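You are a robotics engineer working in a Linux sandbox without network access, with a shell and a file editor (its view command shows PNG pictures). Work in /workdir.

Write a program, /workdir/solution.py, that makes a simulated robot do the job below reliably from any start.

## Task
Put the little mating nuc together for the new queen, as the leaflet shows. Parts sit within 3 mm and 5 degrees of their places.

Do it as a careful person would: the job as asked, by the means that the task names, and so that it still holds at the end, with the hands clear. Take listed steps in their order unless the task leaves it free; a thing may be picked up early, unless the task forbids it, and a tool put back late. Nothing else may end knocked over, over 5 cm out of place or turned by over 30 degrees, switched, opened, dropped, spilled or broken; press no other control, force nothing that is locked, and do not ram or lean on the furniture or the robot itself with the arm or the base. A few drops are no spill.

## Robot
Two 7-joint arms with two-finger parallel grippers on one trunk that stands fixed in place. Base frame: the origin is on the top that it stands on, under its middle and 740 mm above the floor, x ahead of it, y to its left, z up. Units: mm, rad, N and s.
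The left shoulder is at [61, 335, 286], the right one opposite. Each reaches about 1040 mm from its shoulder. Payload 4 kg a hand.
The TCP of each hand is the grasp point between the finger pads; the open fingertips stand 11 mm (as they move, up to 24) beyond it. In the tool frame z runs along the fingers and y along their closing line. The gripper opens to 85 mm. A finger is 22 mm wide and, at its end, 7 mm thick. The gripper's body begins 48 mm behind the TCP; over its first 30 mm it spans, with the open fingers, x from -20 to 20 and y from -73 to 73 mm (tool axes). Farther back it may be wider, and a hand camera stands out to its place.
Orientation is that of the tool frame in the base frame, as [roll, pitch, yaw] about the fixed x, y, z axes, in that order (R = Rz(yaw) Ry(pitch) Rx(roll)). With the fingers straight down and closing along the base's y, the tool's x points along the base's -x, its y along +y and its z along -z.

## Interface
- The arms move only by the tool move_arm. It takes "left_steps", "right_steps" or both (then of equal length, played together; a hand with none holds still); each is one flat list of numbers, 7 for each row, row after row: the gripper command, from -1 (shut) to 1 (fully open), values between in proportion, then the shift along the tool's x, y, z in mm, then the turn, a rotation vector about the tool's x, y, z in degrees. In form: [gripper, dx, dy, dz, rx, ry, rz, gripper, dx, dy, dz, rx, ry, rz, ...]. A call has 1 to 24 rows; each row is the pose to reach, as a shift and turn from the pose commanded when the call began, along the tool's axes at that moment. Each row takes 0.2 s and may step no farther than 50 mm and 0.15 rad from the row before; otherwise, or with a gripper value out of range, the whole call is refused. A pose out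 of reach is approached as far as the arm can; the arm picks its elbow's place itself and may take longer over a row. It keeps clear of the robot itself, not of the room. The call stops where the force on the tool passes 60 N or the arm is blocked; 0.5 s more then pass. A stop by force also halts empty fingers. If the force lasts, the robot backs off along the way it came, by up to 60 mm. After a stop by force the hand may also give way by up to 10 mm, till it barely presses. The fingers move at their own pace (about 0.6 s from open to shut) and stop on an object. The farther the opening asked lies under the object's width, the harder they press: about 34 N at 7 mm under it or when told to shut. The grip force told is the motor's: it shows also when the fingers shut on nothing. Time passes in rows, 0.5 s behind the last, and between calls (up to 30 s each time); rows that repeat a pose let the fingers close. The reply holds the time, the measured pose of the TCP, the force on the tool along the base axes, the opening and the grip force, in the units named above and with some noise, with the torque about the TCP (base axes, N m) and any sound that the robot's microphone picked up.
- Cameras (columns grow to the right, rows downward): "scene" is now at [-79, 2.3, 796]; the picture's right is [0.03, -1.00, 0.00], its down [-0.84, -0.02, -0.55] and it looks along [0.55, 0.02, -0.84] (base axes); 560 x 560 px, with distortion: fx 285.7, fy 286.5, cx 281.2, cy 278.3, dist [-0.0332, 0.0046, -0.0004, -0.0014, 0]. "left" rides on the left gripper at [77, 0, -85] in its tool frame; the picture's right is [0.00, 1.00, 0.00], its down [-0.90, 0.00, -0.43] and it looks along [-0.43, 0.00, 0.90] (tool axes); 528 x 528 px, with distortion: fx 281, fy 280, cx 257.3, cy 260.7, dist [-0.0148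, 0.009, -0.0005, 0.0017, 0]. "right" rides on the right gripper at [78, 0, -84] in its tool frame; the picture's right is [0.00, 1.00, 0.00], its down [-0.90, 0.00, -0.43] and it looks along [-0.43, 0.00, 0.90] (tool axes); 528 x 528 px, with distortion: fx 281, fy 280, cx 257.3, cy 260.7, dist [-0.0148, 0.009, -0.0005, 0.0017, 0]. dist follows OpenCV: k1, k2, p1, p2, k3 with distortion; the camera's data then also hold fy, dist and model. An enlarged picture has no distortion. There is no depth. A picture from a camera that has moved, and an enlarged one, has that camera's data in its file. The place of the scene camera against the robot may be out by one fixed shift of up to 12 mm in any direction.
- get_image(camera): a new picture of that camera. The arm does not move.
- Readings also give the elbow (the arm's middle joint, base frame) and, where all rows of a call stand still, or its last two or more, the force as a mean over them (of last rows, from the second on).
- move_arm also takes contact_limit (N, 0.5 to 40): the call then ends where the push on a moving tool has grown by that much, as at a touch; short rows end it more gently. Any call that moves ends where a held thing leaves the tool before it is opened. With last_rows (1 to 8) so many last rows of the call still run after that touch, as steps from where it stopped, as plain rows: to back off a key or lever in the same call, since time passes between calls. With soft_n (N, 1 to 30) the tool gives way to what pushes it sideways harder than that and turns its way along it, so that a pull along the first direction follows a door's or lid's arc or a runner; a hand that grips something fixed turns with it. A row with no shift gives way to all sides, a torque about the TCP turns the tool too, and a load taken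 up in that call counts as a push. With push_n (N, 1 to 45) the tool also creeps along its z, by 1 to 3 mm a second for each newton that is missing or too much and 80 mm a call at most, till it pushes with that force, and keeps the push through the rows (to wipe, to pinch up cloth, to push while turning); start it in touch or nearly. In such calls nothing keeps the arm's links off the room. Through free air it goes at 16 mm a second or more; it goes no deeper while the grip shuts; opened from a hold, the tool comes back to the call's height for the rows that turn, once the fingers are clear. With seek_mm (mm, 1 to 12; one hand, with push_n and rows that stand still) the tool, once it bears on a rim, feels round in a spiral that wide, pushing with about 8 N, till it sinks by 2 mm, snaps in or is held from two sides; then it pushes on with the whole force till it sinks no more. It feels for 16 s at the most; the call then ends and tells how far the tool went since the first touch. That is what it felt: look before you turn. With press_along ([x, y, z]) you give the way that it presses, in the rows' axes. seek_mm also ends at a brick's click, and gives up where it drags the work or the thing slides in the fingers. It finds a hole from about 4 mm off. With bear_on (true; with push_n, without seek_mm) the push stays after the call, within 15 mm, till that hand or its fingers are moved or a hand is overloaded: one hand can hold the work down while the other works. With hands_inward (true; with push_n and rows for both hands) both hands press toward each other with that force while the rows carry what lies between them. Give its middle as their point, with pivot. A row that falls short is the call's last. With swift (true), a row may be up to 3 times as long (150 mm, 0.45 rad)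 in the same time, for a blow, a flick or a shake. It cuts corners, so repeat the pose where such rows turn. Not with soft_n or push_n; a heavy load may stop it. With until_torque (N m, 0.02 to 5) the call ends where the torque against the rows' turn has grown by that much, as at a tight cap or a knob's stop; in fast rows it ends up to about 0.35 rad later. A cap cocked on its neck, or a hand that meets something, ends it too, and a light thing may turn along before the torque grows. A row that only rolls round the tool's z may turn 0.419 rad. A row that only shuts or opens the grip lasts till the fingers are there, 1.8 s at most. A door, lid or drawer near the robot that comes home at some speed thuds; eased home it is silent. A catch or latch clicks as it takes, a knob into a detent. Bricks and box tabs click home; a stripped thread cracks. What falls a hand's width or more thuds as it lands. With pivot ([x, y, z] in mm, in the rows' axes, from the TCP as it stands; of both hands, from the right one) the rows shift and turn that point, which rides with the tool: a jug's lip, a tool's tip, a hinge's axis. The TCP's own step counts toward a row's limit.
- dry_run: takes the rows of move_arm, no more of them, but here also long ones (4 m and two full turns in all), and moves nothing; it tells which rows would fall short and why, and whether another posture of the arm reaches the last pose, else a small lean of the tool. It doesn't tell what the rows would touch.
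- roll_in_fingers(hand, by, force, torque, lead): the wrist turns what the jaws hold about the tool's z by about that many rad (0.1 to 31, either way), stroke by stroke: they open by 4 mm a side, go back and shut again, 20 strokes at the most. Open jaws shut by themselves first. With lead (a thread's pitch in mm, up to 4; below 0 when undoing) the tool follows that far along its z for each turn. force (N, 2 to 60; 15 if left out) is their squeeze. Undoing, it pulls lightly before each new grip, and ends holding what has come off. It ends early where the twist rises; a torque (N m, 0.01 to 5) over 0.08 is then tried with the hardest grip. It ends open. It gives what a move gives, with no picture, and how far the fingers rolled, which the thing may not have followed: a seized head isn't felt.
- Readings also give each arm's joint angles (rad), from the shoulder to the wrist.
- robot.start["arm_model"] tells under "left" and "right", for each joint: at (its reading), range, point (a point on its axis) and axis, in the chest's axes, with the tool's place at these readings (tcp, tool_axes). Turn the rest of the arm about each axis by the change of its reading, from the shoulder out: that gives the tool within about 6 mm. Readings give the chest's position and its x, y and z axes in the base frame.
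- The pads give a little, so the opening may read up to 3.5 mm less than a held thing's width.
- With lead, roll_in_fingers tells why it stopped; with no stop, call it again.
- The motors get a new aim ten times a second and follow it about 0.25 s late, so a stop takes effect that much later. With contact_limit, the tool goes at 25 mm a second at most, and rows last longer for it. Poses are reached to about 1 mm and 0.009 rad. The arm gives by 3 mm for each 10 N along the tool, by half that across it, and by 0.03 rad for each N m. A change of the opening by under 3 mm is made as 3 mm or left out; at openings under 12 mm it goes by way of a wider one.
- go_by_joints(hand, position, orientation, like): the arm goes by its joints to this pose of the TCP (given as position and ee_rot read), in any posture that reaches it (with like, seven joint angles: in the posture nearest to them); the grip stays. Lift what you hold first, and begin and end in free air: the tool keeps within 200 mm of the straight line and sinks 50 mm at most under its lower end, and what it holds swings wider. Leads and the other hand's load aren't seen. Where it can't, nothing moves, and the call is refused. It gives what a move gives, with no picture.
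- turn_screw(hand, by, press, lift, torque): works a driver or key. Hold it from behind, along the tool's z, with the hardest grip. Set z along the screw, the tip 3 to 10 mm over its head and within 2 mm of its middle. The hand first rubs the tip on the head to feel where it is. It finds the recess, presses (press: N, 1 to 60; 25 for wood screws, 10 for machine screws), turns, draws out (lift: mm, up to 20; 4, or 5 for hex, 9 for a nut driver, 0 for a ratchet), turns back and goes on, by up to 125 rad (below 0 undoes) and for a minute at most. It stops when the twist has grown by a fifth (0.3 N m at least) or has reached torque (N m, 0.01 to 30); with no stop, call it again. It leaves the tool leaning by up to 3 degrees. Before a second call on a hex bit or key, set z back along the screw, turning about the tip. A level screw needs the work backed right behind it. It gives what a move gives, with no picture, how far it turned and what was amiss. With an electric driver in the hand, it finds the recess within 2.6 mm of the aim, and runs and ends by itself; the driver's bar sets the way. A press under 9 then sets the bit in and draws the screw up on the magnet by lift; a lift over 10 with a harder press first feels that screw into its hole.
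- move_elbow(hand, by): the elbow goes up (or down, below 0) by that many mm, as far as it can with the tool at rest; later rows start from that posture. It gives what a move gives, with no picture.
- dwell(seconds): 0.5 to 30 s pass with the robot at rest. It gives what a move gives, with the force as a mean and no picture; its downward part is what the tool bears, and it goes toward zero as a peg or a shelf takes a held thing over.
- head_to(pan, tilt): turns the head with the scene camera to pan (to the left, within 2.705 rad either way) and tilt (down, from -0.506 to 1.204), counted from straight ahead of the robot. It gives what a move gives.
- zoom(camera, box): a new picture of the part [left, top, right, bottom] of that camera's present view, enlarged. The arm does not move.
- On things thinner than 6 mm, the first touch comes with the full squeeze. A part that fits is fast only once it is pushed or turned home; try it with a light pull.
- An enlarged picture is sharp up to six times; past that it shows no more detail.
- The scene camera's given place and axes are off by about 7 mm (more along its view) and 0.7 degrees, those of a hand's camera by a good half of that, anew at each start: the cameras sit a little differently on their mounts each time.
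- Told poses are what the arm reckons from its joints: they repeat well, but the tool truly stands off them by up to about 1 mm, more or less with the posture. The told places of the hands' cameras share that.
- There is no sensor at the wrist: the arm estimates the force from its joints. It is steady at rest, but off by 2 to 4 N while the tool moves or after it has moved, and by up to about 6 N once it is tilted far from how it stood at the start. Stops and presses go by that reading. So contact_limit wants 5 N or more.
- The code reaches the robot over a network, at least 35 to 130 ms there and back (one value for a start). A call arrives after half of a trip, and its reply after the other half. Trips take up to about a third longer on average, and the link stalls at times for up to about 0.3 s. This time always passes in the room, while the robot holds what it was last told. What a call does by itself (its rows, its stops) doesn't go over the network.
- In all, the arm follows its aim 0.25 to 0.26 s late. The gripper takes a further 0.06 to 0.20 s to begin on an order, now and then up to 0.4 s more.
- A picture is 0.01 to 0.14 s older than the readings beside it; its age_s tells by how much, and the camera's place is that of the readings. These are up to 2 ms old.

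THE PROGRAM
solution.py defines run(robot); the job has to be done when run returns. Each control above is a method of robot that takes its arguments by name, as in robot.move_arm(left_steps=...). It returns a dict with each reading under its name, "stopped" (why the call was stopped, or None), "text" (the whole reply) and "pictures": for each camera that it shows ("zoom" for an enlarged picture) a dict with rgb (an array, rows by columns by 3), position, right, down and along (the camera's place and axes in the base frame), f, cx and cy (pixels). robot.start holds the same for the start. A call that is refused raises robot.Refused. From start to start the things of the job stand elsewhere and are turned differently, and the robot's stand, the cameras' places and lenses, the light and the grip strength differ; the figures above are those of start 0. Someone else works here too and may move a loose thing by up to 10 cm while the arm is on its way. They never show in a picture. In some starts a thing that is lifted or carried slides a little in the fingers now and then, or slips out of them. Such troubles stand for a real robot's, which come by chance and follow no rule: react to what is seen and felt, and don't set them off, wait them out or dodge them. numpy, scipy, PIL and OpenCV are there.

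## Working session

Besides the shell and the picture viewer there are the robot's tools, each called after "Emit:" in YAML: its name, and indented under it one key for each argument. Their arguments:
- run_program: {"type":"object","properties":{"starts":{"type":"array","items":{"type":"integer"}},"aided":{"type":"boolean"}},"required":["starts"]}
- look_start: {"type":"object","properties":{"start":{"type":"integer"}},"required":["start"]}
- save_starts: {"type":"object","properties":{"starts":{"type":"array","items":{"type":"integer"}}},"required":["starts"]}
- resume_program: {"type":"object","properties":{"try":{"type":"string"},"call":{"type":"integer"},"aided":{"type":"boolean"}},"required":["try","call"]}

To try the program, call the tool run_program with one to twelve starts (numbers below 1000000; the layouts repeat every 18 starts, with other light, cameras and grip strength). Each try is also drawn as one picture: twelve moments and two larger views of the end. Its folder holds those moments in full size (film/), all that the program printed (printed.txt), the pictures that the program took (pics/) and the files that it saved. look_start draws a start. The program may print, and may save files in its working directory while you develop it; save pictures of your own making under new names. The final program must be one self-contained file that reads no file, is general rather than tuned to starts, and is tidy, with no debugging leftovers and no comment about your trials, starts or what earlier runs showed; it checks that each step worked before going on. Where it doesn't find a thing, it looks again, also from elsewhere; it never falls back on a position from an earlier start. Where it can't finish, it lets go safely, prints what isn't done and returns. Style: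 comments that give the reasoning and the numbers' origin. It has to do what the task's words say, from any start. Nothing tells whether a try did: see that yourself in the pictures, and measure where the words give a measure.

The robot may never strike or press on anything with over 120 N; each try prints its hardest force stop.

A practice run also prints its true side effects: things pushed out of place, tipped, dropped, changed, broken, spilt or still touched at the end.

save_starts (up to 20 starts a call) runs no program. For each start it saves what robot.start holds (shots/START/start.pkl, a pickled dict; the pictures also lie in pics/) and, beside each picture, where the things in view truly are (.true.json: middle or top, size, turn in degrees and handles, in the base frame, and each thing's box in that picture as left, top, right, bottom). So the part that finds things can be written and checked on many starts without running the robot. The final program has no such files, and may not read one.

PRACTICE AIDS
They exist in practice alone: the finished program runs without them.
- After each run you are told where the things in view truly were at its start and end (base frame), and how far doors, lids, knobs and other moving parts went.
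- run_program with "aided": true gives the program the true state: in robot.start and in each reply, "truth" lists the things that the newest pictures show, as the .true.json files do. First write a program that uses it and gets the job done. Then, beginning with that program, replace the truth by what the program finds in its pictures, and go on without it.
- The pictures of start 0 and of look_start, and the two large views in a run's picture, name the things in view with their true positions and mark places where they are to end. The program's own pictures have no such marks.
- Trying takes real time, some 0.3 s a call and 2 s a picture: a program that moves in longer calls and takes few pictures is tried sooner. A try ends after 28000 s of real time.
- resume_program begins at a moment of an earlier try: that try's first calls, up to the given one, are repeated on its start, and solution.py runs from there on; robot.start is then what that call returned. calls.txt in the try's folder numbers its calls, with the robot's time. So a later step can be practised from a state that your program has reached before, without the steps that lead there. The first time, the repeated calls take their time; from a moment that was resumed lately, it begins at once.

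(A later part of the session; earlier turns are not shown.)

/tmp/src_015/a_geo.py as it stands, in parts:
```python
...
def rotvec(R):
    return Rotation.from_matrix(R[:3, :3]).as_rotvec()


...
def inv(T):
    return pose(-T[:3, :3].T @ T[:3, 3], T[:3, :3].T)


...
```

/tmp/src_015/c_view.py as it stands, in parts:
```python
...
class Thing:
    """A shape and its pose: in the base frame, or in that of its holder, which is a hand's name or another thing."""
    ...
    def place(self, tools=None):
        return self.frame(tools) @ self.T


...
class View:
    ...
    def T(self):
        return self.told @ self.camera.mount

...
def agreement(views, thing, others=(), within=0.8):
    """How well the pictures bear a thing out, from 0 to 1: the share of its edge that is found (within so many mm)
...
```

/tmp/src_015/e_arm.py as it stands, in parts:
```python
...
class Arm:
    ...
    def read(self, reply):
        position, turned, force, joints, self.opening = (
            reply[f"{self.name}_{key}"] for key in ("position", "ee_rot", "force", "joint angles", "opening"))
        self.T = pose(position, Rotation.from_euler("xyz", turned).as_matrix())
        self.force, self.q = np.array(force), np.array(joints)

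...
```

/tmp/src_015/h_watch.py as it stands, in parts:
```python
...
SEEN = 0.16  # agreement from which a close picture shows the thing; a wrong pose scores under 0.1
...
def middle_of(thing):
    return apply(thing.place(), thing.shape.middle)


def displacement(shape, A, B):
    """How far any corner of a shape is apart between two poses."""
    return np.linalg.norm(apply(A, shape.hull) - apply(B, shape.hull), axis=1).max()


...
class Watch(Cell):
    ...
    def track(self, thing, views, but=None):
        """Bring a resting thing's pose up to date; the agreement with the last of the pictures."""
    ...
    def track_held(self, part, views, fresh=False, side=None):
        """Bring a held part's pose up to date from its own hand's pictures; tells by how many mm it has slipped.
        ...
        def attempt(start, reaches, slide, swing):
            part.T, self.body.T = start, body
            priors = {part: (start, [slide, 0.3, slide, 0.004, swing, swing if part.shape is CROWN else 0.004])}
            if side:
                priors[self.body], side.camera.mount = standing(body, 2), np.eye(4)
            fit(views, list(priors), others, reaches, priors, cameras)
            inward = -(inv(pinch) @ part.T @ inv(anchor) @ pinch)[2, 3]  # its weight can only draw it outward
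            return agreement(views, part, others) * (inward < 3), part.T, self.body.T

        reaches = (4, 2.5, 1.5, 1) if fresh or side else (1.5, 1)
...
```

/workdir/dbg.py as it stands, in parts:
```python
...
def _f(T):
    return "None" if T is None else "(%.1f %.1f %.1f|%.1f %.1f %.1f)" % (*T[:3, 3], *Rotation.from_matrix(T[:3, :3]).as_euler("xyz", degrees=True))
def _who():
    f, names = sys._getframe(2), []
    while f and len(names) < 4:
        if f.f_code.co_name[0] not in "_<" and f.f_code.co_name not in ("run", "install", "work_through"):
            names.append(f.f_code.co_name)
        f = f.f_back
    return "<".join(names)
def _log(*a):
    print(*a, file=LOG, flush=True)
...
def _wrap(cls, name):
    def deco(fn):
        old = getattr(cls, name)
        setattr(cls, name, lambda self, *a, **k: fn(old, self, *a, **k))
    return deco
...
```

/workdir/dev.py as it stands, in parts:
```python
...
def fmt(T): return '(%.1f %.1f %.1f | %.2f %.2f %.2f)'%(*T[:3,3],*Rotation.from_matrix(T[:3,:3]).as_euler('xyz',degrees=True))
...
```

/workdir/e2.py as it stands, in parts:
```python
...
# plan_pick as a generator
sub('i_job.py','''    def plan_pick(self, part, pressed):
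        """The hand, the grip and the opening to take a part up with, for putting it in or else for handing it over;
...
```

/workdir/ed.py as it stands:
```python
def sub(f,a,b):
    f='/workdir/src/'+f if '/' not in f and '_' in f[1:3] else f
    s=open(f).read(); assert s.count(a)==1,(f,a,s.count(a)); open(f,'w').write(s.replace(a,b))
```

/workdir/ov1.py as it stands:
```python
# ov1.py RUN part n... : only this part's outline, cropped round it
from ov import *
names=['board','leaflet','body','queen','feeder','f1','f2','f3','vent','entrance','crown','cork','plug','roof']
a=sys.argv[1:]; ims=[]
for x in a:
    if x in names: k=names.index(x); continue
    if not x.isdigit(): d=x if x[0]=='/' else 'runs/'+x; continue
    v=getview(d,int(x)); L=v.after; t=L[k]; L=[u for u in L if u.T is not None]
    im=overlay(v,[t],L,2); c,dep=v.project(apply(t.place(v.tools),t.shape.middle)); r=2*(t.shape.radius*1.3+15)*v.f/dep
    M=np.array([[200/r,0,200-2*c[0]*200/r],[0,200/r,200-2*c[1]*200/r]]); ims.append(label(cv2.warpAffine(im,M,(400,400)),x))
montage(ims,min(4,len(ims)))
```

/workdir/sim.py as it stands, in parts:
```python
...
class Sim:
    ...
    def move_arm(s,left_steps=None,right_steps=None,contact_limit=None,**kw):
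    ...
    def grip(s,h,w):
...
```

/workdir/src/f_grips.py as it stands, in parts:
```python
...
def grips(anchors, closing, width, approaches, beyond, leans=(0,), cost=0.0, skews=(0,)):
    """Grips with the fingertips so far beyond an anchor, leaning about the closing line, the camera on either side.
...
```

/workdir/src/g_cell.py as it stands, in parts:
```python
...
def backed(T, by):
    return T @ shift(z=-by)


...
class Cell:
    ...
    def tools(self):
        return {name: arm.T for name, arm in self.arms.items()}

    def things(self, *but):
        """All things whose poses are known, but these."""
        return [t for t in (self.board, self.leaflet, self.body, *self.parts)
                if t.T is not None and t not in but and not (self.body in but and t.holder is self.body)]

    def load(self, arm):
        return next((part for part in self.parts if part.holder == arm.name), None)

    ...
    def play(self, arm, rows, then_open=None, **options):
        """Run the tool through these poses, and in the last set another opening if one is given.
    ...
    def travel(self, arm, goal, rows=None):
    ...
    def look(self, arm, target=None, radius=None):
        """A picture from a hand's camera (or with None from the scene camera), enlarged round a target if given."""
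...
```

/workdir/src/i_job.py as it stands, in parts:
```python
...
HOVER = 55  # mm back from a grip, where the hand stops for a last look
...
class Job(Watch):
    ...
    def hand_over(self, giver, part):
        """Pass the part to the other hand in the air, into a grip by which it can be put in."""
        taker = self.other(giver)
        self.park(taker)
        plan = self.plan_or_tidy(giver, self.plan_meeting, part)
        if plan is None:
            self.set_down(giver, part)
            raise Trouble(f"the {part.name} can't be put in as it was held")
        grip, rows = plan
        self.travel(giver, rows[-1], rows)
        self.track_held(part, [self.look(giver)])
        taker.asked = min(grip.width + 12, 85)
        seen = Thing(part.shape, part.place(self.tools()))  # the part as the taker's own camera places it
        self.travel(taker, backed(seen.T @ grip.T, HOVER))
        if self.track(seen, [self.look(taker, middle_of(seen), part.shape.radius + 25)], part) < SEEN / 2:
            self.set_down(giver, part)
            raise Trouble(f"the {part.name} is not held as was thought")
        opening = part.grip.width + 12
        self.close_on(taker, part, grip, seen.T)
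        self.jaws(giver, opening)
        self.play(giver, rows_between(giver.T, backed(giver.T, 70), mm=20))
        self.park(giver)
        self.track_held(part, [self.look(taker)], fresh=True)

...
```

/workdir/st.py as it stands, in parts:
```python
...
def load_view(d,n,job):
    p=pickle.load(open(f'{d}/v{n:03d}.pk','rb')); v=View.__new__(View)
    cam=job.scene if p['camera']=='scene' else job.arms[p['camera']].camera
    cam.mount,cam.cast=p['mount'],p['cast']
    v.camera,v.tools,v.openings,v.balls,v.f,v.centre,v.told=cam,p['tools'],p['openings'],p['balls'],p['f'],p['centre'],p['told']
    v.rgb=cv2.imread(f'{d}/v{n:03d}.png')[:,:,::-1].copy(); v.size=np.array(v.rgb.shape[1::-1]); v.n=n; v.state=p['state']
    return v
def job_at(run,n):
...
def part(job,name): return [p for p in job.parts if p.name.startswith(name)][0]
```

```bash
cd /workdir && export OMP_NUM_THREADS=1 OPENBLAS_NUM_THREADS=1 && python ov.py 018_start55 6 8 9 13 22 24; python lg.py 018_start55 0-2 999 | grep "ENTRY\|plan\|!!" | cut -c1-100
```

```text
== no plan 0.8s
== plan comb frame right w 8 16 cost 5.0 (-4.9 68.9 20.0|13.8 -85.2 90.0) lean 21 20.0s
 ENTRY comb frame False (0.8 0.1 -5.3|-0.1 -0.0 0.2)
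 ENTRY comb frame False (-0.1 -0.1 -5.3|-0.0 -0.0 0.1)
 ENTRY comb frame False (0.5 0.1 -4.8|-0.0 -0.0 0.2)
 ENTRY comb frame False (0.1 -0.9 -5.1|0.0 0.0 0.2)
 ENTRY comb frame False (-0.6 1.7 13.7|0.5 -0.0 0.1)
 ENTRY comb frame False (0.1 -1.4 -4.8|0.1 0.2 -0.3)
 ENTRY comb frame False (-0.2 3.9 13.9|1.0 0.2 -0.4)
!!!! Trouble('the comb frame does not go in')
 ENTRY comb frame False (-0.5 -0.4 -4.3|-0.3 0.2 0.2)
 ENTRY comb frame False (0.1 0.6 -4.5|0.3 0.3 0.2)
 ENTRY comb frame False (-0.3 0.2 -4.7|0.3 0.1 -0.0)
 ENTRY comb frame False (0.1 -0.2 -4.9|0.1 -0.2 -0.1)
 ENTRY comb frame False (-0.8 1.2 21.0|-0.0 -0.2 0.0)
 ENTRY comb frame False (-0.6 -1.2 -4.6|0.3 0.1 -0.1)
 ENTRY comb frame False (-0.0 4.2 20.1|1.0 0.1 -0.1)
!!!! Trouble('the comb frame does not go in')
 ENTRY comb frame (-0.1 -0.1 -2.1|-0.2 0.0 0.1)
```

View /workdir/m.png

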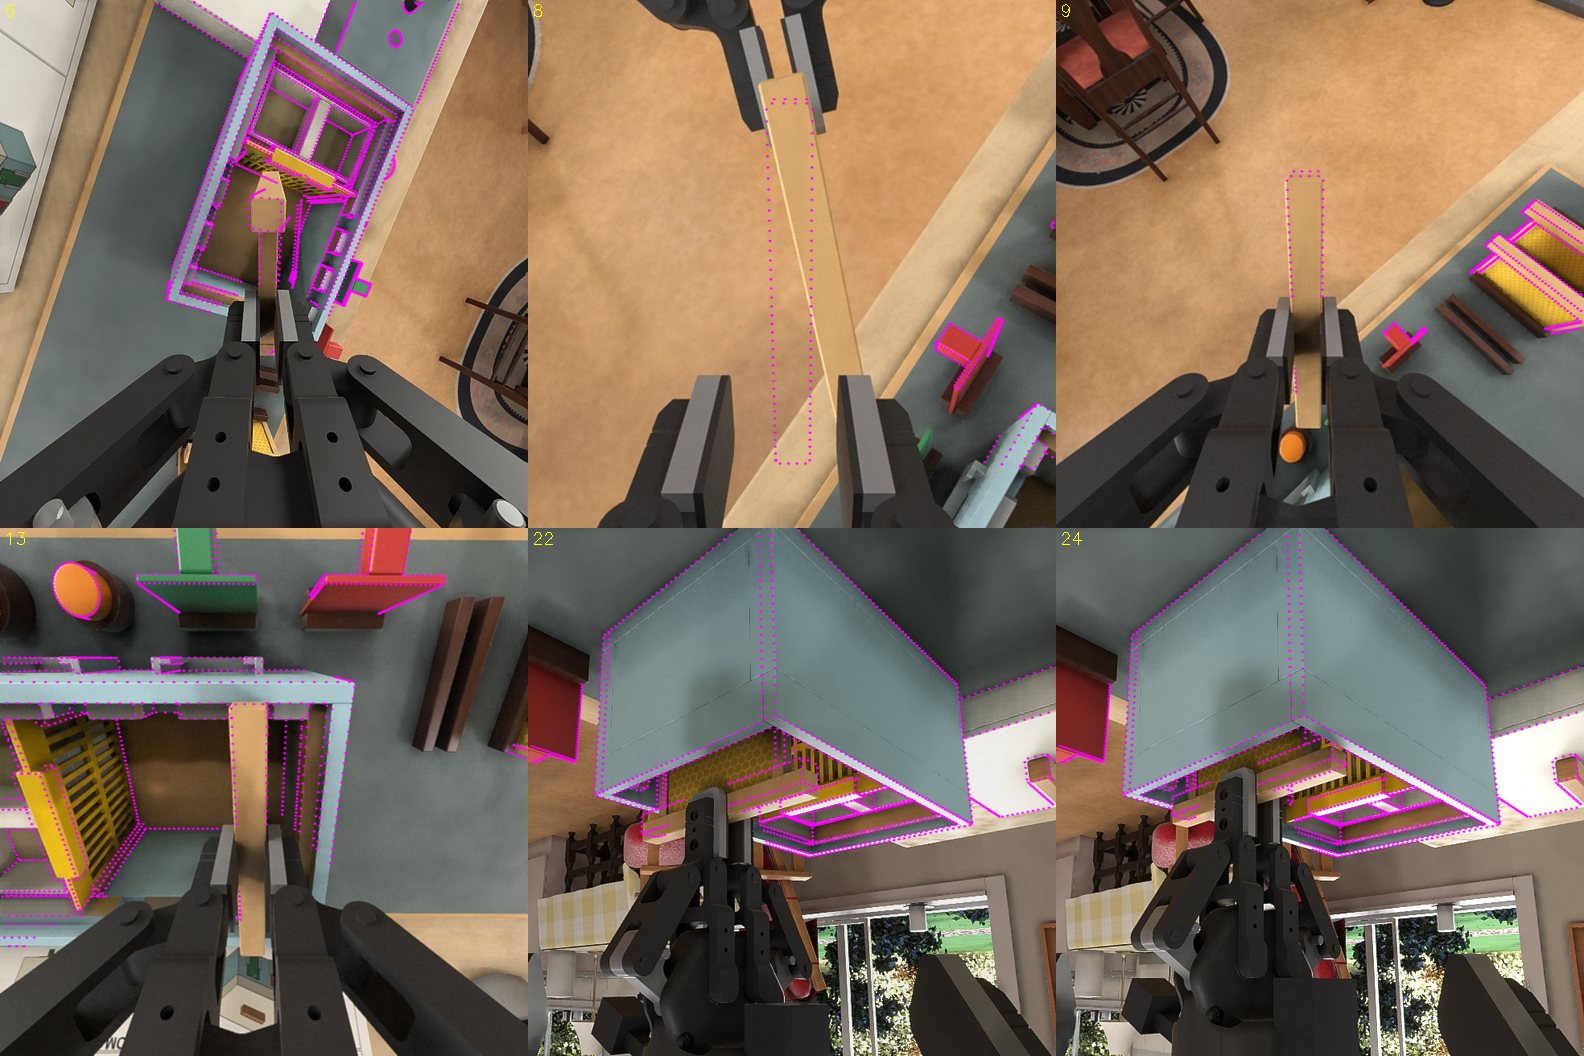

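```bash
cd /workdir && export OMP_NUM_THREADS=1 OPENBLAS_NUM_THREADS=1 && python - <<'EOF'
from ed import sub
sub('h_watch.py','''            inward = -(inv(pinch) @ part.T @ inv(anchor) @ pinch)[2, 3]  # its weight can only draw it outward
            return agreement(views, part, others) * (inward < 3), part.T, self.body.T
''','''            # Its weight can only draw it outward; that it sits deeper than was thought takes two cameras to prove.
            inward = -(inv(pinch) @ part.T @ inv(anchor) @ pinch)[2, 3]
            return agreement(views, part, others) * (inward < (20 if side else 3)), part.T, self.body.T
''')
sub('i_job.py','''        self.track_held(part, [self.look(giver)])
        taker.asked = min(grip.width + 12, 85)
        seen = Thing(part.shape, part.place(self.tools()))  # the part as the taker's own camera places it
        self.travel(taker, backed(seen.T @ grip.T, HOVER))
        if self.track(seen, [self.look(taker, middle_of(seen), part.shape.radius + 25)], part) < SEEN / 2:
''','''        views = [self.look(giver)]
        self.track_held(part, views)
        taker.asked = min(grip.width + 12, 85)
        seen = Thing(part.shape, part.place(self.tools()))  # the part as the taker's own camera places it
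        self.travel(taker, backed(seen.T @ grip.T, HOVER))
        views.append(self.look(taker, middle_of(seen), part.shape.radius + 25))
        score = self.track(seen, views[1:], part)
        if displacement(part.shape, seen.T, part.place(self.tools())) > 8:  # then one camera can't tell how far it is
            score = self.track(seen, views, part)
        if score < SEEN / 2:
''')
EOF
python build.py; cat > q15.py <<'EOF'
from st import *
job,v=job_at('018_start55',21); p=[p for p in job.parts if p.held][0]; p.grip=p.grips[0] if p.grips[0].T[0,1]*inv(p.T)[0,1]>0 else p.grips[1]
for a,b in ((18,19),(21,22),(23,24)):
    job,v=job_at('018_start55',a); p=[p for p in job.parts if p.held][0]
    s=job.track_held(p,[v],side=load_view(job.d,b,job)); print(s,fmt(p.T@p.grip.T),agreement([v],p,job.things()))
job,v=job_at('018_start55',7); p=[p for p in job.parts if p.held][0]; v8=load_view(job.d,8,job)
seen=Thing(p.shape,p.place(job.tools())); print(job.track(seen,[v8],p),fmt(seen.T)); A=seen.T
print(job.track(seen,[v,v8],p),fmt(seen.T),fmt(inv(A)@seen.T),agreement([v],seen,job.things(p)))
EOF
python q15.py
```

```text
2343 lines
5.284464178706973 (0.7 0.0 -7.9 | 0.01 0.52 -0.05) 0.467912482009747
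5.393038899977626 (0.6 0.0 -7.7 | 0.02 0.56 -0.03) 0.4840441258601076
5.5323800917685375 (0.7 0.1 -7.7 | 0.02 0.54 -0.05) 0.5316362028442603
0.4008946079041356 (567.0 -173.0 186.4 | 46.26 7.53 -174.40)
0.41654522695596174 (566.6 -173.2 186.2 | 46.22 7.26 -174.63) (0.5 0.0 -0.2 | -0.01 -0.35 0.04) 0.071671607384004
```

```bash
cd /workdir && export OMP_NUM_THREADS=1 OPENBLAS_NUM_THREADS=1 && python - <<'EOF'
from ed import sub
sub('i_job.py','''        views = [self.look(giver)]
        self.track_held(part, views)
        taker.asked = min(grip.width + 12, 85)
        seen = Thing(part.shape, part.place(self.tools()))  # the part as the taker's own camera places it
        self.travel(taker, backed(seen.T @ grip.T, HOVER))
        views.append(self.look(taker, middle_of(seen), part.shape.radius + 25))
        score = self.track(seen, views[1:], part)
        if displacement(part.shape, seen.T, part.place(self.tools())) > 8:  # then one camera can't tell how far it is
            score = self.track(seen, views, part)
        if score < SEEN / 2:
''','''        self.track_held(part, [self.look(giver)])
        taker.asked = min(grip.width + 12, 85)
        seen = Thing(part.shape, part.place(self.tools()))  # the part as the taker's own camera places it
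        self.travel(taker, backed(seen.T @ grip.T, HOVER))
        if self.track(seen, [self.look(taker, middle_of(seen), part.shape.radius + 25)], part) < SEEN / 2:
''')
EOF
cat > drop2.py <<'EOF'
# ---- practice-only: let parts fall while they are carried, mostly near the nuc, to try the recovery
_CAP[0] = 1300; _D = {}
@_wrap(Watch, "survey")
def _survey2(old, self):
    old(self)
    rng = np.random.default_rng(int(self.robot.start["pictures"]["scene"]["rgb"].astype(np.int64).sum() % 1000003))
    del self.steps[_LAST:]
    _D.update({p: rng.random() ** _POW for st in self.steps[_FIRST:] for p in st if rng.random() < _P})
    print("drops", [(k.name[:5], round(v, 2)) for k, v in _D.items()])
@_wrap(Cell, "travel")
def _travel(old, self, arm, goal, rows=None):
    part = self.load(arm)
    if part in _D and rows is not None and _who().split("<")[0] == "insert":
        k = max(min(int(_D.pop(part) * len(rows)), len(rows) - 1), len(rows) - 17, 0)
        self.play(arm, rows[:max(k - 3, 0)])
        some = rows[max(k - 3, 0):k + 2]; some += [some[-1]] * 2; steps = []
        for i, row in enumerate(some):
            M = inv(arm.T) @ row
            steps += [float(x) for x in (min(arm.opening + 8, 85) / 42.5 - 1 if i >= min(k, 3) - 1 else -1, *M[:3, 3], *np.degrees(rotvec(M)))]
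        _log("   DROP", part.name, _f(inv(self.body.T) @ rows[k] @ part.T))
        reply = self.robot.move_arm(**{arm.name + "_steps": steps}); arm.read(reply)
        self.play(arm, [arm.T])
        rows = rows[k + 2:] or [rows[-1]]
    return old(self, arm, goal, rows)
EOF
echo "_FIRST, _LAST, _P, _POW = 0, 3, 0.8, 0.4" > nd2.py; python build.py drop2.py nd2.py
```

```text
2363 lines
```

Emit:
run_program:
  starts: [66,67,68,69,70,71,72,75]

```text
start 66: the program ran to its end; ended at 407 s after 186 calls; force stops 0; side effects: none; picture: runs/019_start66/film.png
truly, at the start (base frame, mm): nuc body middle [423.0, 66.0, 63.0], turned -178.0 degrees; queen excluder middle [551.0, -243.0, 52.0], turned 91.0 degrees; fondant feeder middle [387.0, -212.0, 46.0], turned -113.0 degrees; comb frame middle [547.0, -69.0, 48.0], turned 91.0 degrees; comb frame middle [549.0, -127.0, 48.0], turned 91.0 degrees; comb frame middle [550.0, -185.0, 48.0], turned 91.0 degrees; entrance slide middle [438.0, -96.0, 12.0], turned 153.0 degrees; vent slide middle [432.0, 194.0, 12.0], turned -82.0 degrees; crown board middle [551.0, 381.0, 28.0], turned 91.0 degrees; cell plug middle [564.0, 171.0, 26.0], turned -74.0 degrees; feed hole cork middle [586.0, 224.0, 33.0], turned 91.0 degrees; nuc roof middle [385.0, 377.0, 36.0], turned 91.0 degrees; nuc board middle [469.0, 104.0, 16.0], turned 91.0 degrees; nuc leaflet middle [169.0, 58.0, 133.0], turned 91.0 degrees
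truly, at the end (base frame, mm): nuc body middle [423.0, 66.0, 63.0], turned -178.0 degrees; queen excluder middle [404.0, -77.0, 29.0], turned -166.0 degrees; fondant feeder middle [387.0, -212.0, 46.0], turned -113.0 degrees; comb frame middle [548.0, -70.0, 48.0], turned 91.0 degrees; comb frame middle [549.0, -127.0, 48.0], turned 91.0 degrees; comb frame middle [550.0, -185.0, 48.0], turned 91.0 degrees; entrance slide middle [430.0, -105.0, 12.0], turned 149.0 degrees; vent slide middle [432.0, 194.0, 12.0], turned -82.0 degrees; crown board middle [551.0, 381.0, 28.0], turned 91.0 degrees; cell plug middle [564.0, 171.0, 26.0], turned -74.0 degrees; feed hole cork middle [586.0, 224.0, 33.0], turned 91.0 degrees; nuc roof middle [385.0, 377.0, 36.0], turned 91.0 degrees; red t-shirt middle [182.0, 566.0, 32.0], its own corners (two of the hem, then the upper outer ends) [[261.0, 570.0, 1.0], [189.0, 562.0, 1.0], [133.0, 664.0, 1.0], [237.0, 489.0, 1.0]], the middle of its top edge [98.0, 588.0, 5.0], 20% lying open
drops [('queen', 0.76), ('feede', 0.96), ('comb ', 0.44), ('comb ', 0.69)]
Trying again: the queen excluder has left the fingers
Trying again: there is no way to take the queen excluder and put it in
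Trying again: the queen excluder is nowhere to be seen
Trying again: there is no way to take the queen excluder and put it in
Trying again: there is no way to take the queen excluder and put it in
Trying again: the queen excluder is nowhere to be seen
Trying again: the queen excluder is nowhere to be seen
Trying again: the queen excluder is nowhere to be seen
Trying again: the queen excluder is nowhere to be seen
Not done: queen excluder, feeder, comb frame, comb frame, comb frame, vent slide, entrance slide, crown board, cork, cell plug, roof

start 67: the program ran to its end; ended at 504 s after 256 calls; force stops 0; side effects: none; picture: runs/019_start67/film.png
truly, at the start (base frame, mm): nuc body middle [419.0, 88.0, 63.0], turned 48.0 degrees; queen excluder middle [289.0, -264.0, 52.0], turned 46.0 degrees; fondant feeder middle [146.0, -56.0, 44.0], turned -50.0 degrees; comb frame middle [409.0, -139.0, 48.0], turned 46.0 degrees; comb frame middle [369.0, -181.0, 48.0], turned 46.0 degrees; comb frame middle [329.0, -223.0, 48.0], turned 46.0 degrees; entrance slide middle [594.0, -38.0, 21.0], turned 104.0 degrees; vent slide middle [509.0, -38.0, 21.0], turned -175.0 degrees; crown board middle [731.0, 176.0, 28.0], turned 46.0 degrees; cell plug middle [567.0, 1.0, 26.0], turned -47.0 degrees; feed hole cork middle [645.0, 41.0, 33.0], turned 46.0 degrees; nuc roof middle [612.0, 291.0, 36.0], turned 46.0 degrees; nuc leaflet middle [256.0, 244.0, 133.0], turned 42.0 degrees; nuc board middle [477.0, 39.0, 16.0], turned 46.0 degrees; red t-shirt middle [599.0, 554.0, 32.0], its own corners (two of the hem, then the upper outer ends) [[658.0, 502.0, 1.0], [601.0, 546.0, 1.0], [634.0, 659.0, 1.0], [584.0, 461.0, 1.0]], the middle of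 its top edge [556.0, 629.0, 5.0], 20% lying open
truly, at the end (base frame, mm): nuc body middle [419.0, 88.0, 63.0], turned 48.0 degrees; queen excluder middle [433.0, 110.0, 64.0], turned 48.0 degrees; fondant feeder middle [458.0, 137.0, 58.0], turned -132.0 degrees; comb frame middle [368.0, 38.0, 67.0], turned 48.0 degrees; comb frame middle [392.0, 63.0, 67.0], turned 47.0 degrees; comb frame middle [416.0, 90.0, 67.0], turned -132.0 degrees; entrance slide middle [594.0, -38.0, 21.0], turned 104.0 degrees; vent slide middle [509.0, -38.0, 21.0], turned -175.0 degrees; crown board middle [731.0, 176.0, 28.0], turned 46.0 degrees; cell plug middle [567.0, 1.0, 26.0], turned -47.0 degrees; feed hole cork middle [645.0, 41.0, 33.0], turned 46.0 degrees; nuc roof middle [612.0, 291.0, 36.0], turned 46.0 degrees; nuc leaflet middle [256.0, 244.0, 133.0], turned 42.0 degrees; red t-shirt middle [599.0, 554.0, 32.0], its own corners (two of the hem, then the upper outer ends) [[658.0, 502.0, 1.0], [601.0, 546.0, 1.0], [634.0, 659.0, 1.0], [584.0, 461.0, 1.0]], the middle of its top edge [556.0, 629.0, 5.0], 20% lying open
drops [('queen', 0.51), ('feede', 0.24), ('comb ', 0.95), ('comb ', 0.94)]
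Trying again: the queen excluder has left the fingers
The queen excluder is in.
EXCEPTION Traceback (most recent call last):
  File "solution.py", line 2333, in _install
    return old(self, part)
  File "solution.py", line 2176, in install
    self.insert(self.arms[part.holder], part, *plan)
    ~~~~~~~~~~~^^^^^^^^^^^^^^^^^^^^^^^^^^^^^^^^^^^^^
  File "solution.py", line 2130, in insert
    self.travel(arm, rows[-1], rows)
    ~~~~~~~~~~~^^^^^^^^^^^^^^^^^^^^^
  File "solution.py", line 2258, in <lambda>
    setattr(cls, name, lambda self, *a, **k: fn(old, self, *a, **k))
                                             ~~^^^^^^^^^^^^^^^^^^^^
  File "solution.py", line 2353, in _travel
    self.play(arm, rows[:max(k - 3, 0)])
    ~~~~~~~~~^^^^^^^^^^^^^^^^^^^^^^^^^^^
  File "solution.py", line 2258, in <lambda>
    setattr(cls, name, lambda self, *a, **k: fn(old, self, *a, **k))
                                             ~~^^^^^^^^^^^^^^^^^^^^
  File "solution.py", line 2269, in _play
    _MOVES.append((arm.name, arm.T, rows[-1], k))
                                    ~~~~^^^^
IndexError: list index out of range

Trying again: list index out of range
The feeder is in.
The comb frame is in.
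Trying again: the comb frame has left the fingers
The comb frame is in.
Trying again: the comb frame has left the fingers
The comb frame is in.
Not done: vent slide, entrance slide, crown board, cork, cell plug, roof

start 68: the program ran to its end; ended at 474 s after 246 calls; force stops 0; side effects: none; picture: runs/019_start68/film.png
truly, at the start (base frame, mm): nuc body middle [423.0, 82.0, 63.0], turned 79.0 degrees; queen excluder middle [544.0, -240.0, 52.0], turned 91.0 degrees; fondant feeder middle [404.0, -141.0, 46.0], turned 92.0 degrees; comb frame middle [540.0, -67.0, 48.0], turned 91.0 degrees; comb frame middle [541.0, -125.0, 48.0], turned 91.0 degrees; comb frame middle [543.0, -183.0, 48.0], turned 91.0 degrees; entrance slide middle [633.0, -66.0, 9.0], turned -137.0 degrees; vent slide middle [588.0, 89.0, 46.0], turned 91.0 degrees; crown board middle [544.0, 383.0, 28.0], turned 91.0 degrees; cell plug middle [546.0, 87.0, 26.0], turned -19.0 degrees; feed hole cork middle [579.0, 227.0, 33.0], turned 91.0 degrees; nuc roof middle [378.0, 380.0, 36.0], turned 91.0 degrees; nuc board middle [462.0, 106.0, 16.0], turned 91.0 degrees; nuc leaflet middle [178.0, 24.0, 133.0], turned 90.0 degrees
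truly, at the end (base frame, mm): nuc body middle [423.0, 82.0, 63.0], turned 79.0 degrees; queen excluder middle [424.0, 108.0, 64.0], turned 79.0 degrees; fondant feeder middle [432.0, 145.0, 58.0], turned -101.0 degrees; comb frame middle [405.0, 13.0, 67.0], turned 79.0 degrees; comb frame middle [412.0, 47.0, 67.0], turned 79.0 degrees; comb frame middle [419.0, 83.0, 67.0], turned -101.0 degrees; entrance slide middle [633.0, -66.0, 9.0], turned -137.0 degrees; vent slide middle [588.0, 89.0, 46.0], turned 91.0 degrees; crown board middle [544.0, 383.0, 28.0], turned 91.0 degrees; cell plug middle [546.0, 87.0, 26.0], turned -19.0 degrees; feed hole cork middle [579.0, 227.0, 33.0], turned 91.0 degrees; nuc roof middle [378.0, 380.0, 36.0], turned 91.0 degrees; red t-shirt middle [182.0, 566.0, 32.0], its own corners (two of the hem, then the upper outer ends) [[261.0, 570.0, 1.0], [189.0, 562.0, 1.0], [133.0, 664.0, 1.0], [237.0, 489.0, 1.0]], the middle of its top edge [98.0, 588.0, 5.0], 20% lying open
drops [('queen', 0.4), ('feede', 0.92), ('comb ', 0.75), ('comb ', 0.55)]
Trying again: the queen excluder has left the fingers
The queen excluder is in.
Trying again: the feeder has left the fingers
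The feeder is in.
Trying again: the comb frame has left the fingers
The comb frame is in.
Trying again: the comb frame has left the fingers
The comb frame is in.
The comb frame is in.
Not done: vent slide, entrance slide, crown board, cork, cell plug, roof

start 69: the program ran to its end; ended at 627 s after 305 calls; force stops 0; side effects: none; picture: runs/019_start69/film.png
truly, at the start (base frame, mm): nuc body middle [461.0, 59.0, 63.0], turned -148.0 degrees; queen excluder middle [277.0, -275.0, 52.0], turned 45.0 degrees; fondant feeder middle [179.0, -71.0, 46.0], turned 36.0 degrees; comb frame middle [400.0, -152.0, 48.0], turned 45.0 degrees; comb frame middle [359.0, -193.0, 48.0], turned 45.0 degrees; comb frame middle [317.0, -234.0, 48.0], turned 45.0 degrees; entrance slide middle [505.0, -171.0, 12.0], turned -48.0 degrees; vent slide middle [545.0, -79.0, 46.0], turned 45.0 degrees; crown board middle [727.0, 157.0, 28.0], turned 45.0 degrees; cell plug middle [590.0, -25.0, 28.0], turned 45.0 degrees; feed hole cork middle [639.0, 23.0, 33.0], turned 45.0 degrees; nuc roof middle [610.0, 274.0, 36.0], turned 45.0 degrees; nuc leaflet middle [284.0, 284.0, 133.0], turned 38.0 degrees; nuc board middle [470.0, 25.0, 16.0], turned 45.0 degrees
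truly, at the end (base frame, mm): nuc body middle [461.0, 59.0, 63.0], turned -148.0 degrees; queen excluder middle [441.0, 42.0, 64.0], turned -148.0 degrees; fondant feeder middle [411.0, 23.0, 58.0], turned 33.0 degrees; comb frame middle [524.0, 94.0, 67.0], turned 32.0 degrees; comb frame middle [494.0, 75.0, 67.0], turned -147.0 degrees; comb frame middle [463.0, 55.0, 67.0], turned 33.0 degrees; entrance slide middle [508.0, -179.0, 7.0], turned -34.0 degrees; vent slide middle [546.0, -79.0, 45.0], turned 45.0 degrees; crown board middle [727.0, 157.0, 28.0], turned 45.0 degrees; cell plug middle [590.0, -25.0, 28.0], turned 45.0 degrees; feed hole cork middle [639.0, 23.0, 33.0], turned 45.0 degrees; nuc roof middle [610.0, 274.0, 36.0], turned 45.0 degrees; nuc leaflet middle [284.0, 284.0, 133.0], turned 38.0 degrees; red t-shirt middle [599.0, 554.0, 32.0], its own corners (two of the hem, then the upper outer ends) [[659.0, 502.0, 1.0], [601.0, 546.0, 1.0], [634.0, 659.0, 1.0], [584.0, 461.0, 1.0]], the middle of its top edge [556.0, 629.0, 5.0], 20% lying open
drops [('queen', 0.16), ('feede', 0.75), ('comb ', 0.74)]
Trying again: the queen excluder has left the fingers
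The queen excluder is in.
Trying again: the feeder is not where it was
Trying again: the feeder has left the fingers
The feeder is in.
The comb frame is in.
Trying again: the comb frame has left the fingers
The comb frame is in.
Trying again: the comb frame has left the fingers
The comb frame is in.
Not done: vent slide, entrance slide, crown board, cork, cell plug, roof

start 70: the program ran to its end; ended at 885 s after 459 calls; force stops 0; side effects: none; picture: runs/019_start70/film.png
truly, at the start (base frame, mm): nuc body middle [438.0, 65.0, 63.0], turned -176.0 degrees; queen excluder middle [540.0, -248.0, 52.0], turned 90.0 degrees; fondant feeder middle [408.0, -266.0, 46.0], turned 52.0 degrees; comb frame middle [540.0, -75.0, 48.0], turned 90.0 degrees; comb frame middle [540.0, -133.0, 48.0], turned 90.0 degrees; comb frame middle [540.0, -191.0, 48.0], turned 90.0 degrees; entrance slide middle [618.0, 138.0, 13.0], turned 138.0 degrees; vent slide middle [444.0, 205.0, 12.0], turned 120.0 degrees; crown board middle [553.0, 375.0, 28.0], turned 90.0 degrees; cell plug middle [529.0, 182.0, 26.0], turned 127.0 degrees; feed hole cork middle [585.0, 218.0, 33.0], turned 90.0 degrees; nuc roof middle [387.0, 375.0, 36.0], turned 90.0 degrees; nuc leaflet middle [170.0, -2.0, 133.0], turned 94.0 degrees; nuc board middle [465.0, 100.0, 16.0], turned 90.0 degrees
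truly, at the end (base frame, mm): nuc body middle [438.0, 66.0, 63.0], turned -176.0 degrees; queen excluder middle [412.0, 61.0, 64.0], turned 4.0 degrees; fondant feeder middle [377.0, 57.0, 58.0], turned 4.0 degrees; comb frame middle [510.0, 68.0, 67.0], turned 4.0 degrees; comb frame middle [475.0, 65.0, 67.0], turned 4.0 degrees; comb frame middle [439.0, 62.0, 67.0], turned -176.0 degrees; entrance slide middle [618.0, 138.0, 13.0], turned 138.0 degrees; vent slide middle [444.0, 205.0, 12.0], turned 120.0 degrees; crown board middle [553.0, 375.0, 28.0], turned 90.0 degrees; cell plug middle [529.0, 182.0, 26.0], turned 127.0 degrees; feed hole cork middle [585.0, 218.0, 33.0], turned 90.0 degrees; nuc roof middle [387.0, 375.0, 36.0], turned 90.0 degrees; red t-shirt middle [182.0, 566.0, 32.0], its own corners (two of the hem, then the upper outer ends) [[261.0, 570.0, 1.0], [189.0, 562.0, 1.0], [133.0, 664.0, 1.0], [237.0, 489.0, 1.0]], the middle of its top edge [98.0, 588.0, 5.0], 20% lying open
drops [('queen', 0.28), ('comb ', 0.51), ('comb ', 0.93), ('comb ', 0.98)]
Trying again: the queen excluder has left the fingers
The queen excluder is in.
The feeder is in.
Trying again: the comb frame has left the fingers
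The comb frame is in.
Trying again: the comb frame has left the fingers
Trying again: the comb frame has left the fingers
Trying again: the comb frame does not go in
Trying again: the comb frame has left the fingers
Trying again: the comb frame has left the fingers
The comb frame is in.
Trying again: the comb frame has left the fingers
The comb frame is in.
Not done: vent slide, entrance slide, crown board, cork, cell plug, roof

start 71: the program ran to its end; ended at 289 s after 142 calls; force stops 0; side effects: none; picture: runs/019_start71/film.png
truly, at the start (base frame, mm): nuc body middle [391.0, 3.0, 63.0], turned -104.0 degrees; queen excluder middle [540.0, -348.0, 52.0], turned 90.0 degrees; fondant feeder middle [400.0, -306.0, 46.0], turned 119.0 degrees; comb frame middle [540.0, -175.0, 48.0], turned 90.0 degrees; comb frame middle [540.0, -233.0, 48.0], turned 90.0 degrees; comb frame middle [540.0, -291.0, 48.0], turned 90.0 degrees; entrance slide middle [607.0, -115.0, 17.0], turned 106.0 degrees; vent slide middle [525.0, -10.0, 12.0], turned 147.0 degrees; crown board middle [553.0, 275.0, 28.0], turned 90.0 degrees; cell plug middle [585.0, 50.0, 28.0], turned 90.0 degrees; feed hole cork middle [585.0, 118.0, 33.0], turned 90.0 degrees; nuc roof middle [387.0, 275.0, 36.0], turned 90.0 degrees; nuc leaflet middle [158.0, -35.0, 133.0], turned 90.0 degrees; nuc board middle [465.0, 0.0, 16.0], turned 90.0 degrees
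truly, at the end (base frame, mm): nuc body middle [391.0, 3.0, 63.0], turned -104.0 degrees; queen excluder middle [540.0, -340.0, 28.0], turned 90.0 degrees; fondant feeder middle [400.0, -306.0, 46.0], turned 119.0 degrees; comb frame middle [540.0, -175.0, 48.0], turned 90.0 degrees; comb frame middle [540.0, -233.0, 48.0], turned 90.0 degrees; comb frame middle [541.0, -291.0, 48.0], turned 90.0 degrees; entrance slide middle [607.0, -115.0, 17.0], turned 106.0 degrees; vent slide middle [525.0, -10.0, 12.0], turned 147.0 degrees; crown board middle [553.0, 275.0, 28.0], turned 90.0 degrees; cell plug middle [585.0, 50.0, 28.0], turned 90.0 degrees; feed hole cork middle [585.0, 118.0, 33.0], turned 90.0 degrees; nuc roof middle [387.0, 275.0, 36.0], turned 90.0 degrees; red t-shirt middle [182.0, 466.0, 32.0], its own corners (two of the hem, then the upper outer ends) [[261.0, 470.0, 1.0], [189.0, 462.0, 1.0], [133.0, 564.0, 1.0], [237.0, 389.0, 1.0]], the middle of its top edge [98.0, 488.0, 5.0], 20% lying open
drops [('queen', 0.38), ('feede', 0.61), ('comb ', 0.43), ('comb ', 0.72), ('comb ', 0.7)]
Trying again: the queen excluder has left the fingers
Trying again: there is no way to take the queen excluder and put it in
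Trying again: the comb frame has left the fingers
Trying again: the right hand got no proper grip on the queen excluder
Trying again: the right hand got no proper grip on the queen excluder
Trying again: the right hand got no proper grip on the queen excluder
Trying again: the right hand got no proper grip on the queen excluder
Trying again: the right hand got no proper grip on the queen excluder
Trying again: the right hand got no proper grip on the queen excluder
Not done: queen excluder, feeder, comb frame, comb frame, comb frame, vent slide, entrance slide, crown board, cork, cell plug, roof

start 72: the program ran to its end; ended at 375 s after 116 calls; force stops 0; side effects: none; picture: runs/019_start72/film.png
truly, at the start (base frame, mm): nuc body middle [438.0, 57.0, 63.0], turned 45.0 degrees; queen excluder middle [277.0, -275.0, 52.0], turned 45.0 degrees; fondant feeder middle [211.0, -114.0, 46.0], turned 69.0 degrees; comb frame middle [400.0, -152.0, 48.0], turned 45.0 degrees; comb frame middle [359.0, -193.0, 48.0], turned 45.0 degrees; comb frame middle [317.0, -234.0, 48.0], turned 45.0 degrees; entrance slide middle [525.0, -157.0, 7.0], turned 33.0 degrees; vent slide middle [540.0, -24.0, 13.0], turned -34.0 degrees; crown board middle [727.0, 157.0, 28.0], turned 45.0 degrees; cell plug middle [590.0, -25.0, 28.0], turned 45.0 degrees; feed hole cork middle [639.0, 23.0, 33.0], turned 45.0 degrees; nuc roof middle [637.0, 296.0, 36.0], turned 41.0 degrees; nuc leaflet middle [279.0, 272.0, 133.0], turned 37.0 degrees; nuc board middle [470.0, 25.0, 16.0], turned 45.0 degrees
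truly, at the end (base frame, mm): nuc body middle [438.0, 57.0, 63.0], turned 45.0 degrees; queen excluder middle [410.0, 44.0, 25.0], turned -47.0 degrees; fondant feeder middle [211.0, -114.0, 46.0], turned 69.0 degrees; comb frame middle [400.0, -152.0, 48.0], turned 45.0 degrees; comb frame middle [359.0, -193.0, 48.0], turned 45.0 degrees; comb frame middle [317.0, -234.0, 48.0], turned 45.0 degrees; entrance slide middle [525.0, -157.0, 7.0], turned 33.0 degrees; vent slide middle [540.0, -24.0, 13.0], turned -34.0 degrees; crown board middle [727.0, 157.0, 28.0], turned 45.0 degrees; cell plug middle [590.0, -25.0, 28.0], turned 45.0 degrees; feed hole cork middle [639.0, 23.0, 33.0], turned 45.0 degrees; nuc roof middle [637.0, 296.0, 36.0], turned 41.0 degrees; nuc leaflet middle [279.0, 272.0, 133.0], turned 37.0 degrees; red t-shirt middle [599.0, 554.0, 32.0], its own corners (two of the hem, then the upper outer ends) [[659.0, 502.0, 1.0], [601.0, 546.0, 1.0], [634.0, 659.0, 1.0], [584.0, 461.0, 1.0]], the middle of its top edge [556.0, 629.0, 5.0], 20% lying open
drops [('queen', 0.88), ('feede', 0.99), ('comb ', 0.84), ('comb ', 0.92), ('comb ', 0.81)]
Trying again: the queen excluder has left the fingers
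Trying again: there is no way to take the queen excluder and put it in
Trying again: there is no way to take the queen excluder and put it in
Trying again: there is no way to take the queen excluder and put it in
Trying again: there is no way to take the queen excluder and put it in
Trying again: there is no way to take the queen excluder and put it in
Trying again: there is no way to take the queen excluder and put it in
Trying again: there is no way to take the queen excluder and put it in
Trying again: there is no way to take the queen excluder and put it in
Not done: queen excluder, feeder, comb frame, comb frame, comb frame, vent slide, entrance slide, crown board, cork, cell plug, roof

start 75: the program ran to its end; ended at 489 s after 113 calls; force stops 0; side effects: none; picture: runs/019_start75/film.png
truly, at the start (base frame, mm): nuc body middle [386.0, -45.0, 63.0], turned 157.0 degrees; queen excluder middle [699.0, -218.0, 52.0], turned 135.0 degrees; fondant feeder middle [517.0, -254.0, 46.0], turned -25.0 degrees; comb frame middle [576.0, -95.0, 48.0], turned 135.0 degrees; comb frame middle [617.0, -136.0, 48.0], turned 135.0 degrees; comb frame middle [658.0, -177.0, 48.0], turned 135.0 degrees; entrance slide middle [579.0, 22.0, 13.0], turned 84.0 degrees; vent slide middle [503.0, 51.0, 46.0], turned 135.0 degrees; crown board middle [267.0, 232.0, 28.0], turned 135.0 degrees; cell plug middle [449.0, 96.0, 28.0], turned 135.0 degrees; feed hole cork middle [401.0, 144.0, 33.0], turned 135.0 degrees; nuc roof middle [150.0, 115.0, 36.0], turned 135.0 degrees; nuc board middle [400.0, -25.0, 16.0], turned 135.0 degrees; nuc leaflet middle [197.0, -225.0, 133.0], turned 135.0 degrees
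truly, at the end (base frame, mm): nuc body middle [385.0, -45.0, 63.0], turned 157.0 degrees; queen excluder middle [504.0, -112.0, 46.0], turned -22.0 degrees; fondant feeder middle [517.0, -254.0, 46.0], turned -25.0 degrees; comb frame middle [576.0, -95.0, 48.0], turned 135.0 degrees; comb frame middle [617.0, -136.0, 48.0], turned 135.0 degrees; comb frame middle [658.0, -177.0, 48.0], turned 135.0 degrees; entrance slide middle [579.0, 22.0, 13.0], turned 84.0 degrees; vent slide middle [503.0, 51.0, 46.0], turned 135.0 degrees; crown board middle [267.0, 232.0, 28.0], turned 135.0 degrees; cell plug middle [449.0, 96.0, 28.0], turned 135.0 degrees; feed hole cork middle [401.0, 144.0, 33.0], turned 135.0 degrees; nuc roof middle [150.0, 115.0, 36.0], turned 135.0 degrees; nuc leaflet middle [197.0, -225.0, 133.0], turned 135.0 degrees
drops [('queen', 0.58), ('feede', 0.69), ('comb ', 0.74), ('comb ', 0.98)]
Trying again: the queen excluder has left the fingers
Trying again: there is no way to take the queen excluder and put it in
Trying again: there is no way to take the queen excluder and put it in
Trying again: there is no way to take the queen excluder and put it in
Trying again: there is no way to take the queen excluder and put it in
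Trying again: there is no way to take the queen excluder and put it in
Trying again: there is no way to take the queen excluder and put it in
Trying again: there is no way to take the queen excluder and put it in
Trying again: there is no way to take the queen excluder and put it in
Not done: queen excluder, feeder, comb frame, comb frame, comb frame, vent slide, entrance slide, crown board, cork, cell plug, roof
```

```bash
cd /workdir && export OMP_NUM_THREADS=1 OPENBLAS_NUM_THREADS=1; for s in 66 71 72 75; do echo == $s; python lg.py 019_start$s 1-2 14 | cut -c1-200; done
```

```text
== 66

queen excluder v11r v12r
 best queen excluder spot 0.46 0.45 0.44 0.25 0.19 0.06 0.00 (442.7 -67.0 44.0|178.4 70.1 12.1) v13r v14r
 best queen excluder inspect 0.22 0.14 0.13 0.13 (398.7 -43.0 36.3|86.8 57.8 11.7)
 best queen excluder inspect 0.23 0.22 0.21 0.20 (420.3 -125.7 39.5|-94.8 57.6 10.6)
 best queen excluder inspect 0.22 0.20 0.20 0.20 (420.3 -125.8 39.3|-94.9 57.6 10.5)
== no plan 0.2s
== no plan 7.7s
!!!! Hemmed('there is no way to take the queen excluder and put it in')

queen excluder v15r v16r v17l v18l v19l v20l v21s
 best queen excluder spot 0.49 0.49 0.48 0.48 0.26 0.21 0.00 (442.2 -66.5 43.4|179.0 -70.6 -165.0) v22r v23r
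 best queen excluder inspect 0.13 0.13 0.13 0.13 (442.2 -67.1 43.8|-179.7 -70.2 -166.5)
 best queen excluder inspect 0.13 0.13 0.13 0.13 (364.3 -86.3 15.2|0.3 -70.4 -166.5)
== 71

queen excluder v11r v12r
 best queen excluder spot 0.60 0.59 0.48 0.46 0.28 0.19 0.09 (539.4 -380.5 24.9|-1.9 83.5 88.2) v13r v14r
 best queen excluder inspect 0.51 0.50 0.50 0.36 0.09 (539.7 -379.6 25.8|-0.5 -85.7 -89.4)
 best queen excluder inspect 0.51 0.50 0.36 0.36 (539.7 -379.6 25.8|-0.6 -85.7 -89.3)
 best queen excluder inspect 0.51 0.50 0.36 0.36 (539.7 -379.6 25.8|-0.6 -85.7 -89.3)
== no plan 0.2s
== no plan 5.1s
!!!! Hemmed('there is no way to take the queen excluder and put it in')

queen excluder v15r v16r v17r v18r v19l v20l v21s
 best queen excluder spot 0.64 0.64 0.61 0.58 0.58 0.22 0.12 (539.5 -379.7 25.5|0.5 -85.5 -90.4) v22r v23r
 best queen excluder inspect 0.53 0.53 0.42 0.12 0.03 (539.5 -379.9 25.7|-1.3 -85.7 -88.6)
 best queen excluder inspect 0.53 0.52 0.42 0.42 (539.5 -379.9 25.7|-1.3 -85.7 -88.7)
== 72

queen excluder v11l v12l
 best queen excluder spot 0.52 0.49 0.46 0.29 0.22 0.10 0.00 (437.8 12.4 21.0|10.1 -85.7 -57.0) v13l v14l
 best queen excluder inspect 0.51 0.49 0.06 0.03 (437.8 12.5 23.3|0.8 -86.9 -47.7)
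 best queen excluder inspect 0.51 0.51 0.20 0.20 (437.8 12.5 23.3|0.8 -86.9 -47.8)
 best queen excluder inspect 0.51 0.51 0.20 0.20 (437.8 12.5 23.3|0.8 -86.9 -47.7)
== no plan 0.2s
== no plan 10.9s
!!!! Hemmed('there is no way to take the queen excluder and put it in')

queen excluder v15r v16r v17r v18l v19l v20l v21s
 best queen excluder spot 0.19 0.13 0.11 0.11 0.05 0.04 0.01 (364.3 16.3 31.4|81.1 81.5 125.1) v22l v23l
 best queen excluder inspect 0.18 0.16 0.15 0.01 (447.4 21.2 35.7|-29.3 86.6 104.5)
 best queen excluder inspect 0.24 0.24 0.19 0.19 (447.2 21.7 40.0|69.4 -83.7 -114.9)
== 75

queen excluder v11r v12r
 best queen excluder spot 0.55 0.50 0.42 0.28 0.25 0.11 0.00 (479.9 -101.9 80.7|179.2 37.6 157.3) v13r v14r
 best queen excluder inspect 0.38 0.10 0.06 0.05 (479.6 -102.1 81.5|-179.6 37.3 158.6)
 best queen excluder inspect 0.39 0.38 0.20 0.20 (479.6 -102.0 81.2|179.7 -37.4 -21.7)
 best queen excluder inspect 0.40 0.38 0.20 0.20 (479.6 -102.0 81.2|179.7 -37.4 -21.7)
== no plan 0.2s
== no plan 32.0s
!!!! Hemmed('there is no way to take the queen excluder and put it in')

queen excluder v15r v16r v17r v18l v19l v20l v21s
 best queen excluder spot 0.48 0.46 0.45 0.45 0.24 0.12 0.00 (480.3 -102.0 81.1|-179.5 -37.4 -22.3) v22r v23r
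 best queen excluder inspect 0.41 0.15 0.04 0.04 (479.7 -101.8 81.0|-179.9 -37.5 -22.0)
 best queen excluder inspect 0.41 0.40 0.21 0.21 (479.8 -101.8 81.0|-179.9 -37.5 -22.0)
```

```bash
cd /workdir && export OMP_NUM_THREADS=1 OPENBLAS_NUM_THREADS=1; python ov1.py queen 019_start66 11 12 13 14 019_start71 11 12 13 14 019_start72 11 12 13 14 019_start75 11 12 13 14
```

```text
Traceback (most recent call last):
  File "/workdir/ov1.py", line 9, in <module>
    im=overlay(v,[t],L,2); c,dep=v.project(apply(t.place(v.tools),t.shape.middle)); r=2*(t.shape.radius*1.3+15)*v.f/dep
  File "/workdir/dev.py", line 15, in overlay
    n=v.outline(t,[o for o in (*things,*others) if o is not t])
  File "<string>", line 523, in outline
  File "<string>", line 421, in place
ValueError: matmul: Input operand 1 does not have enough dimensions (has 0, gufunc core with signature (n?,k),(k,m?)->(n?,m?) requires 1)
```

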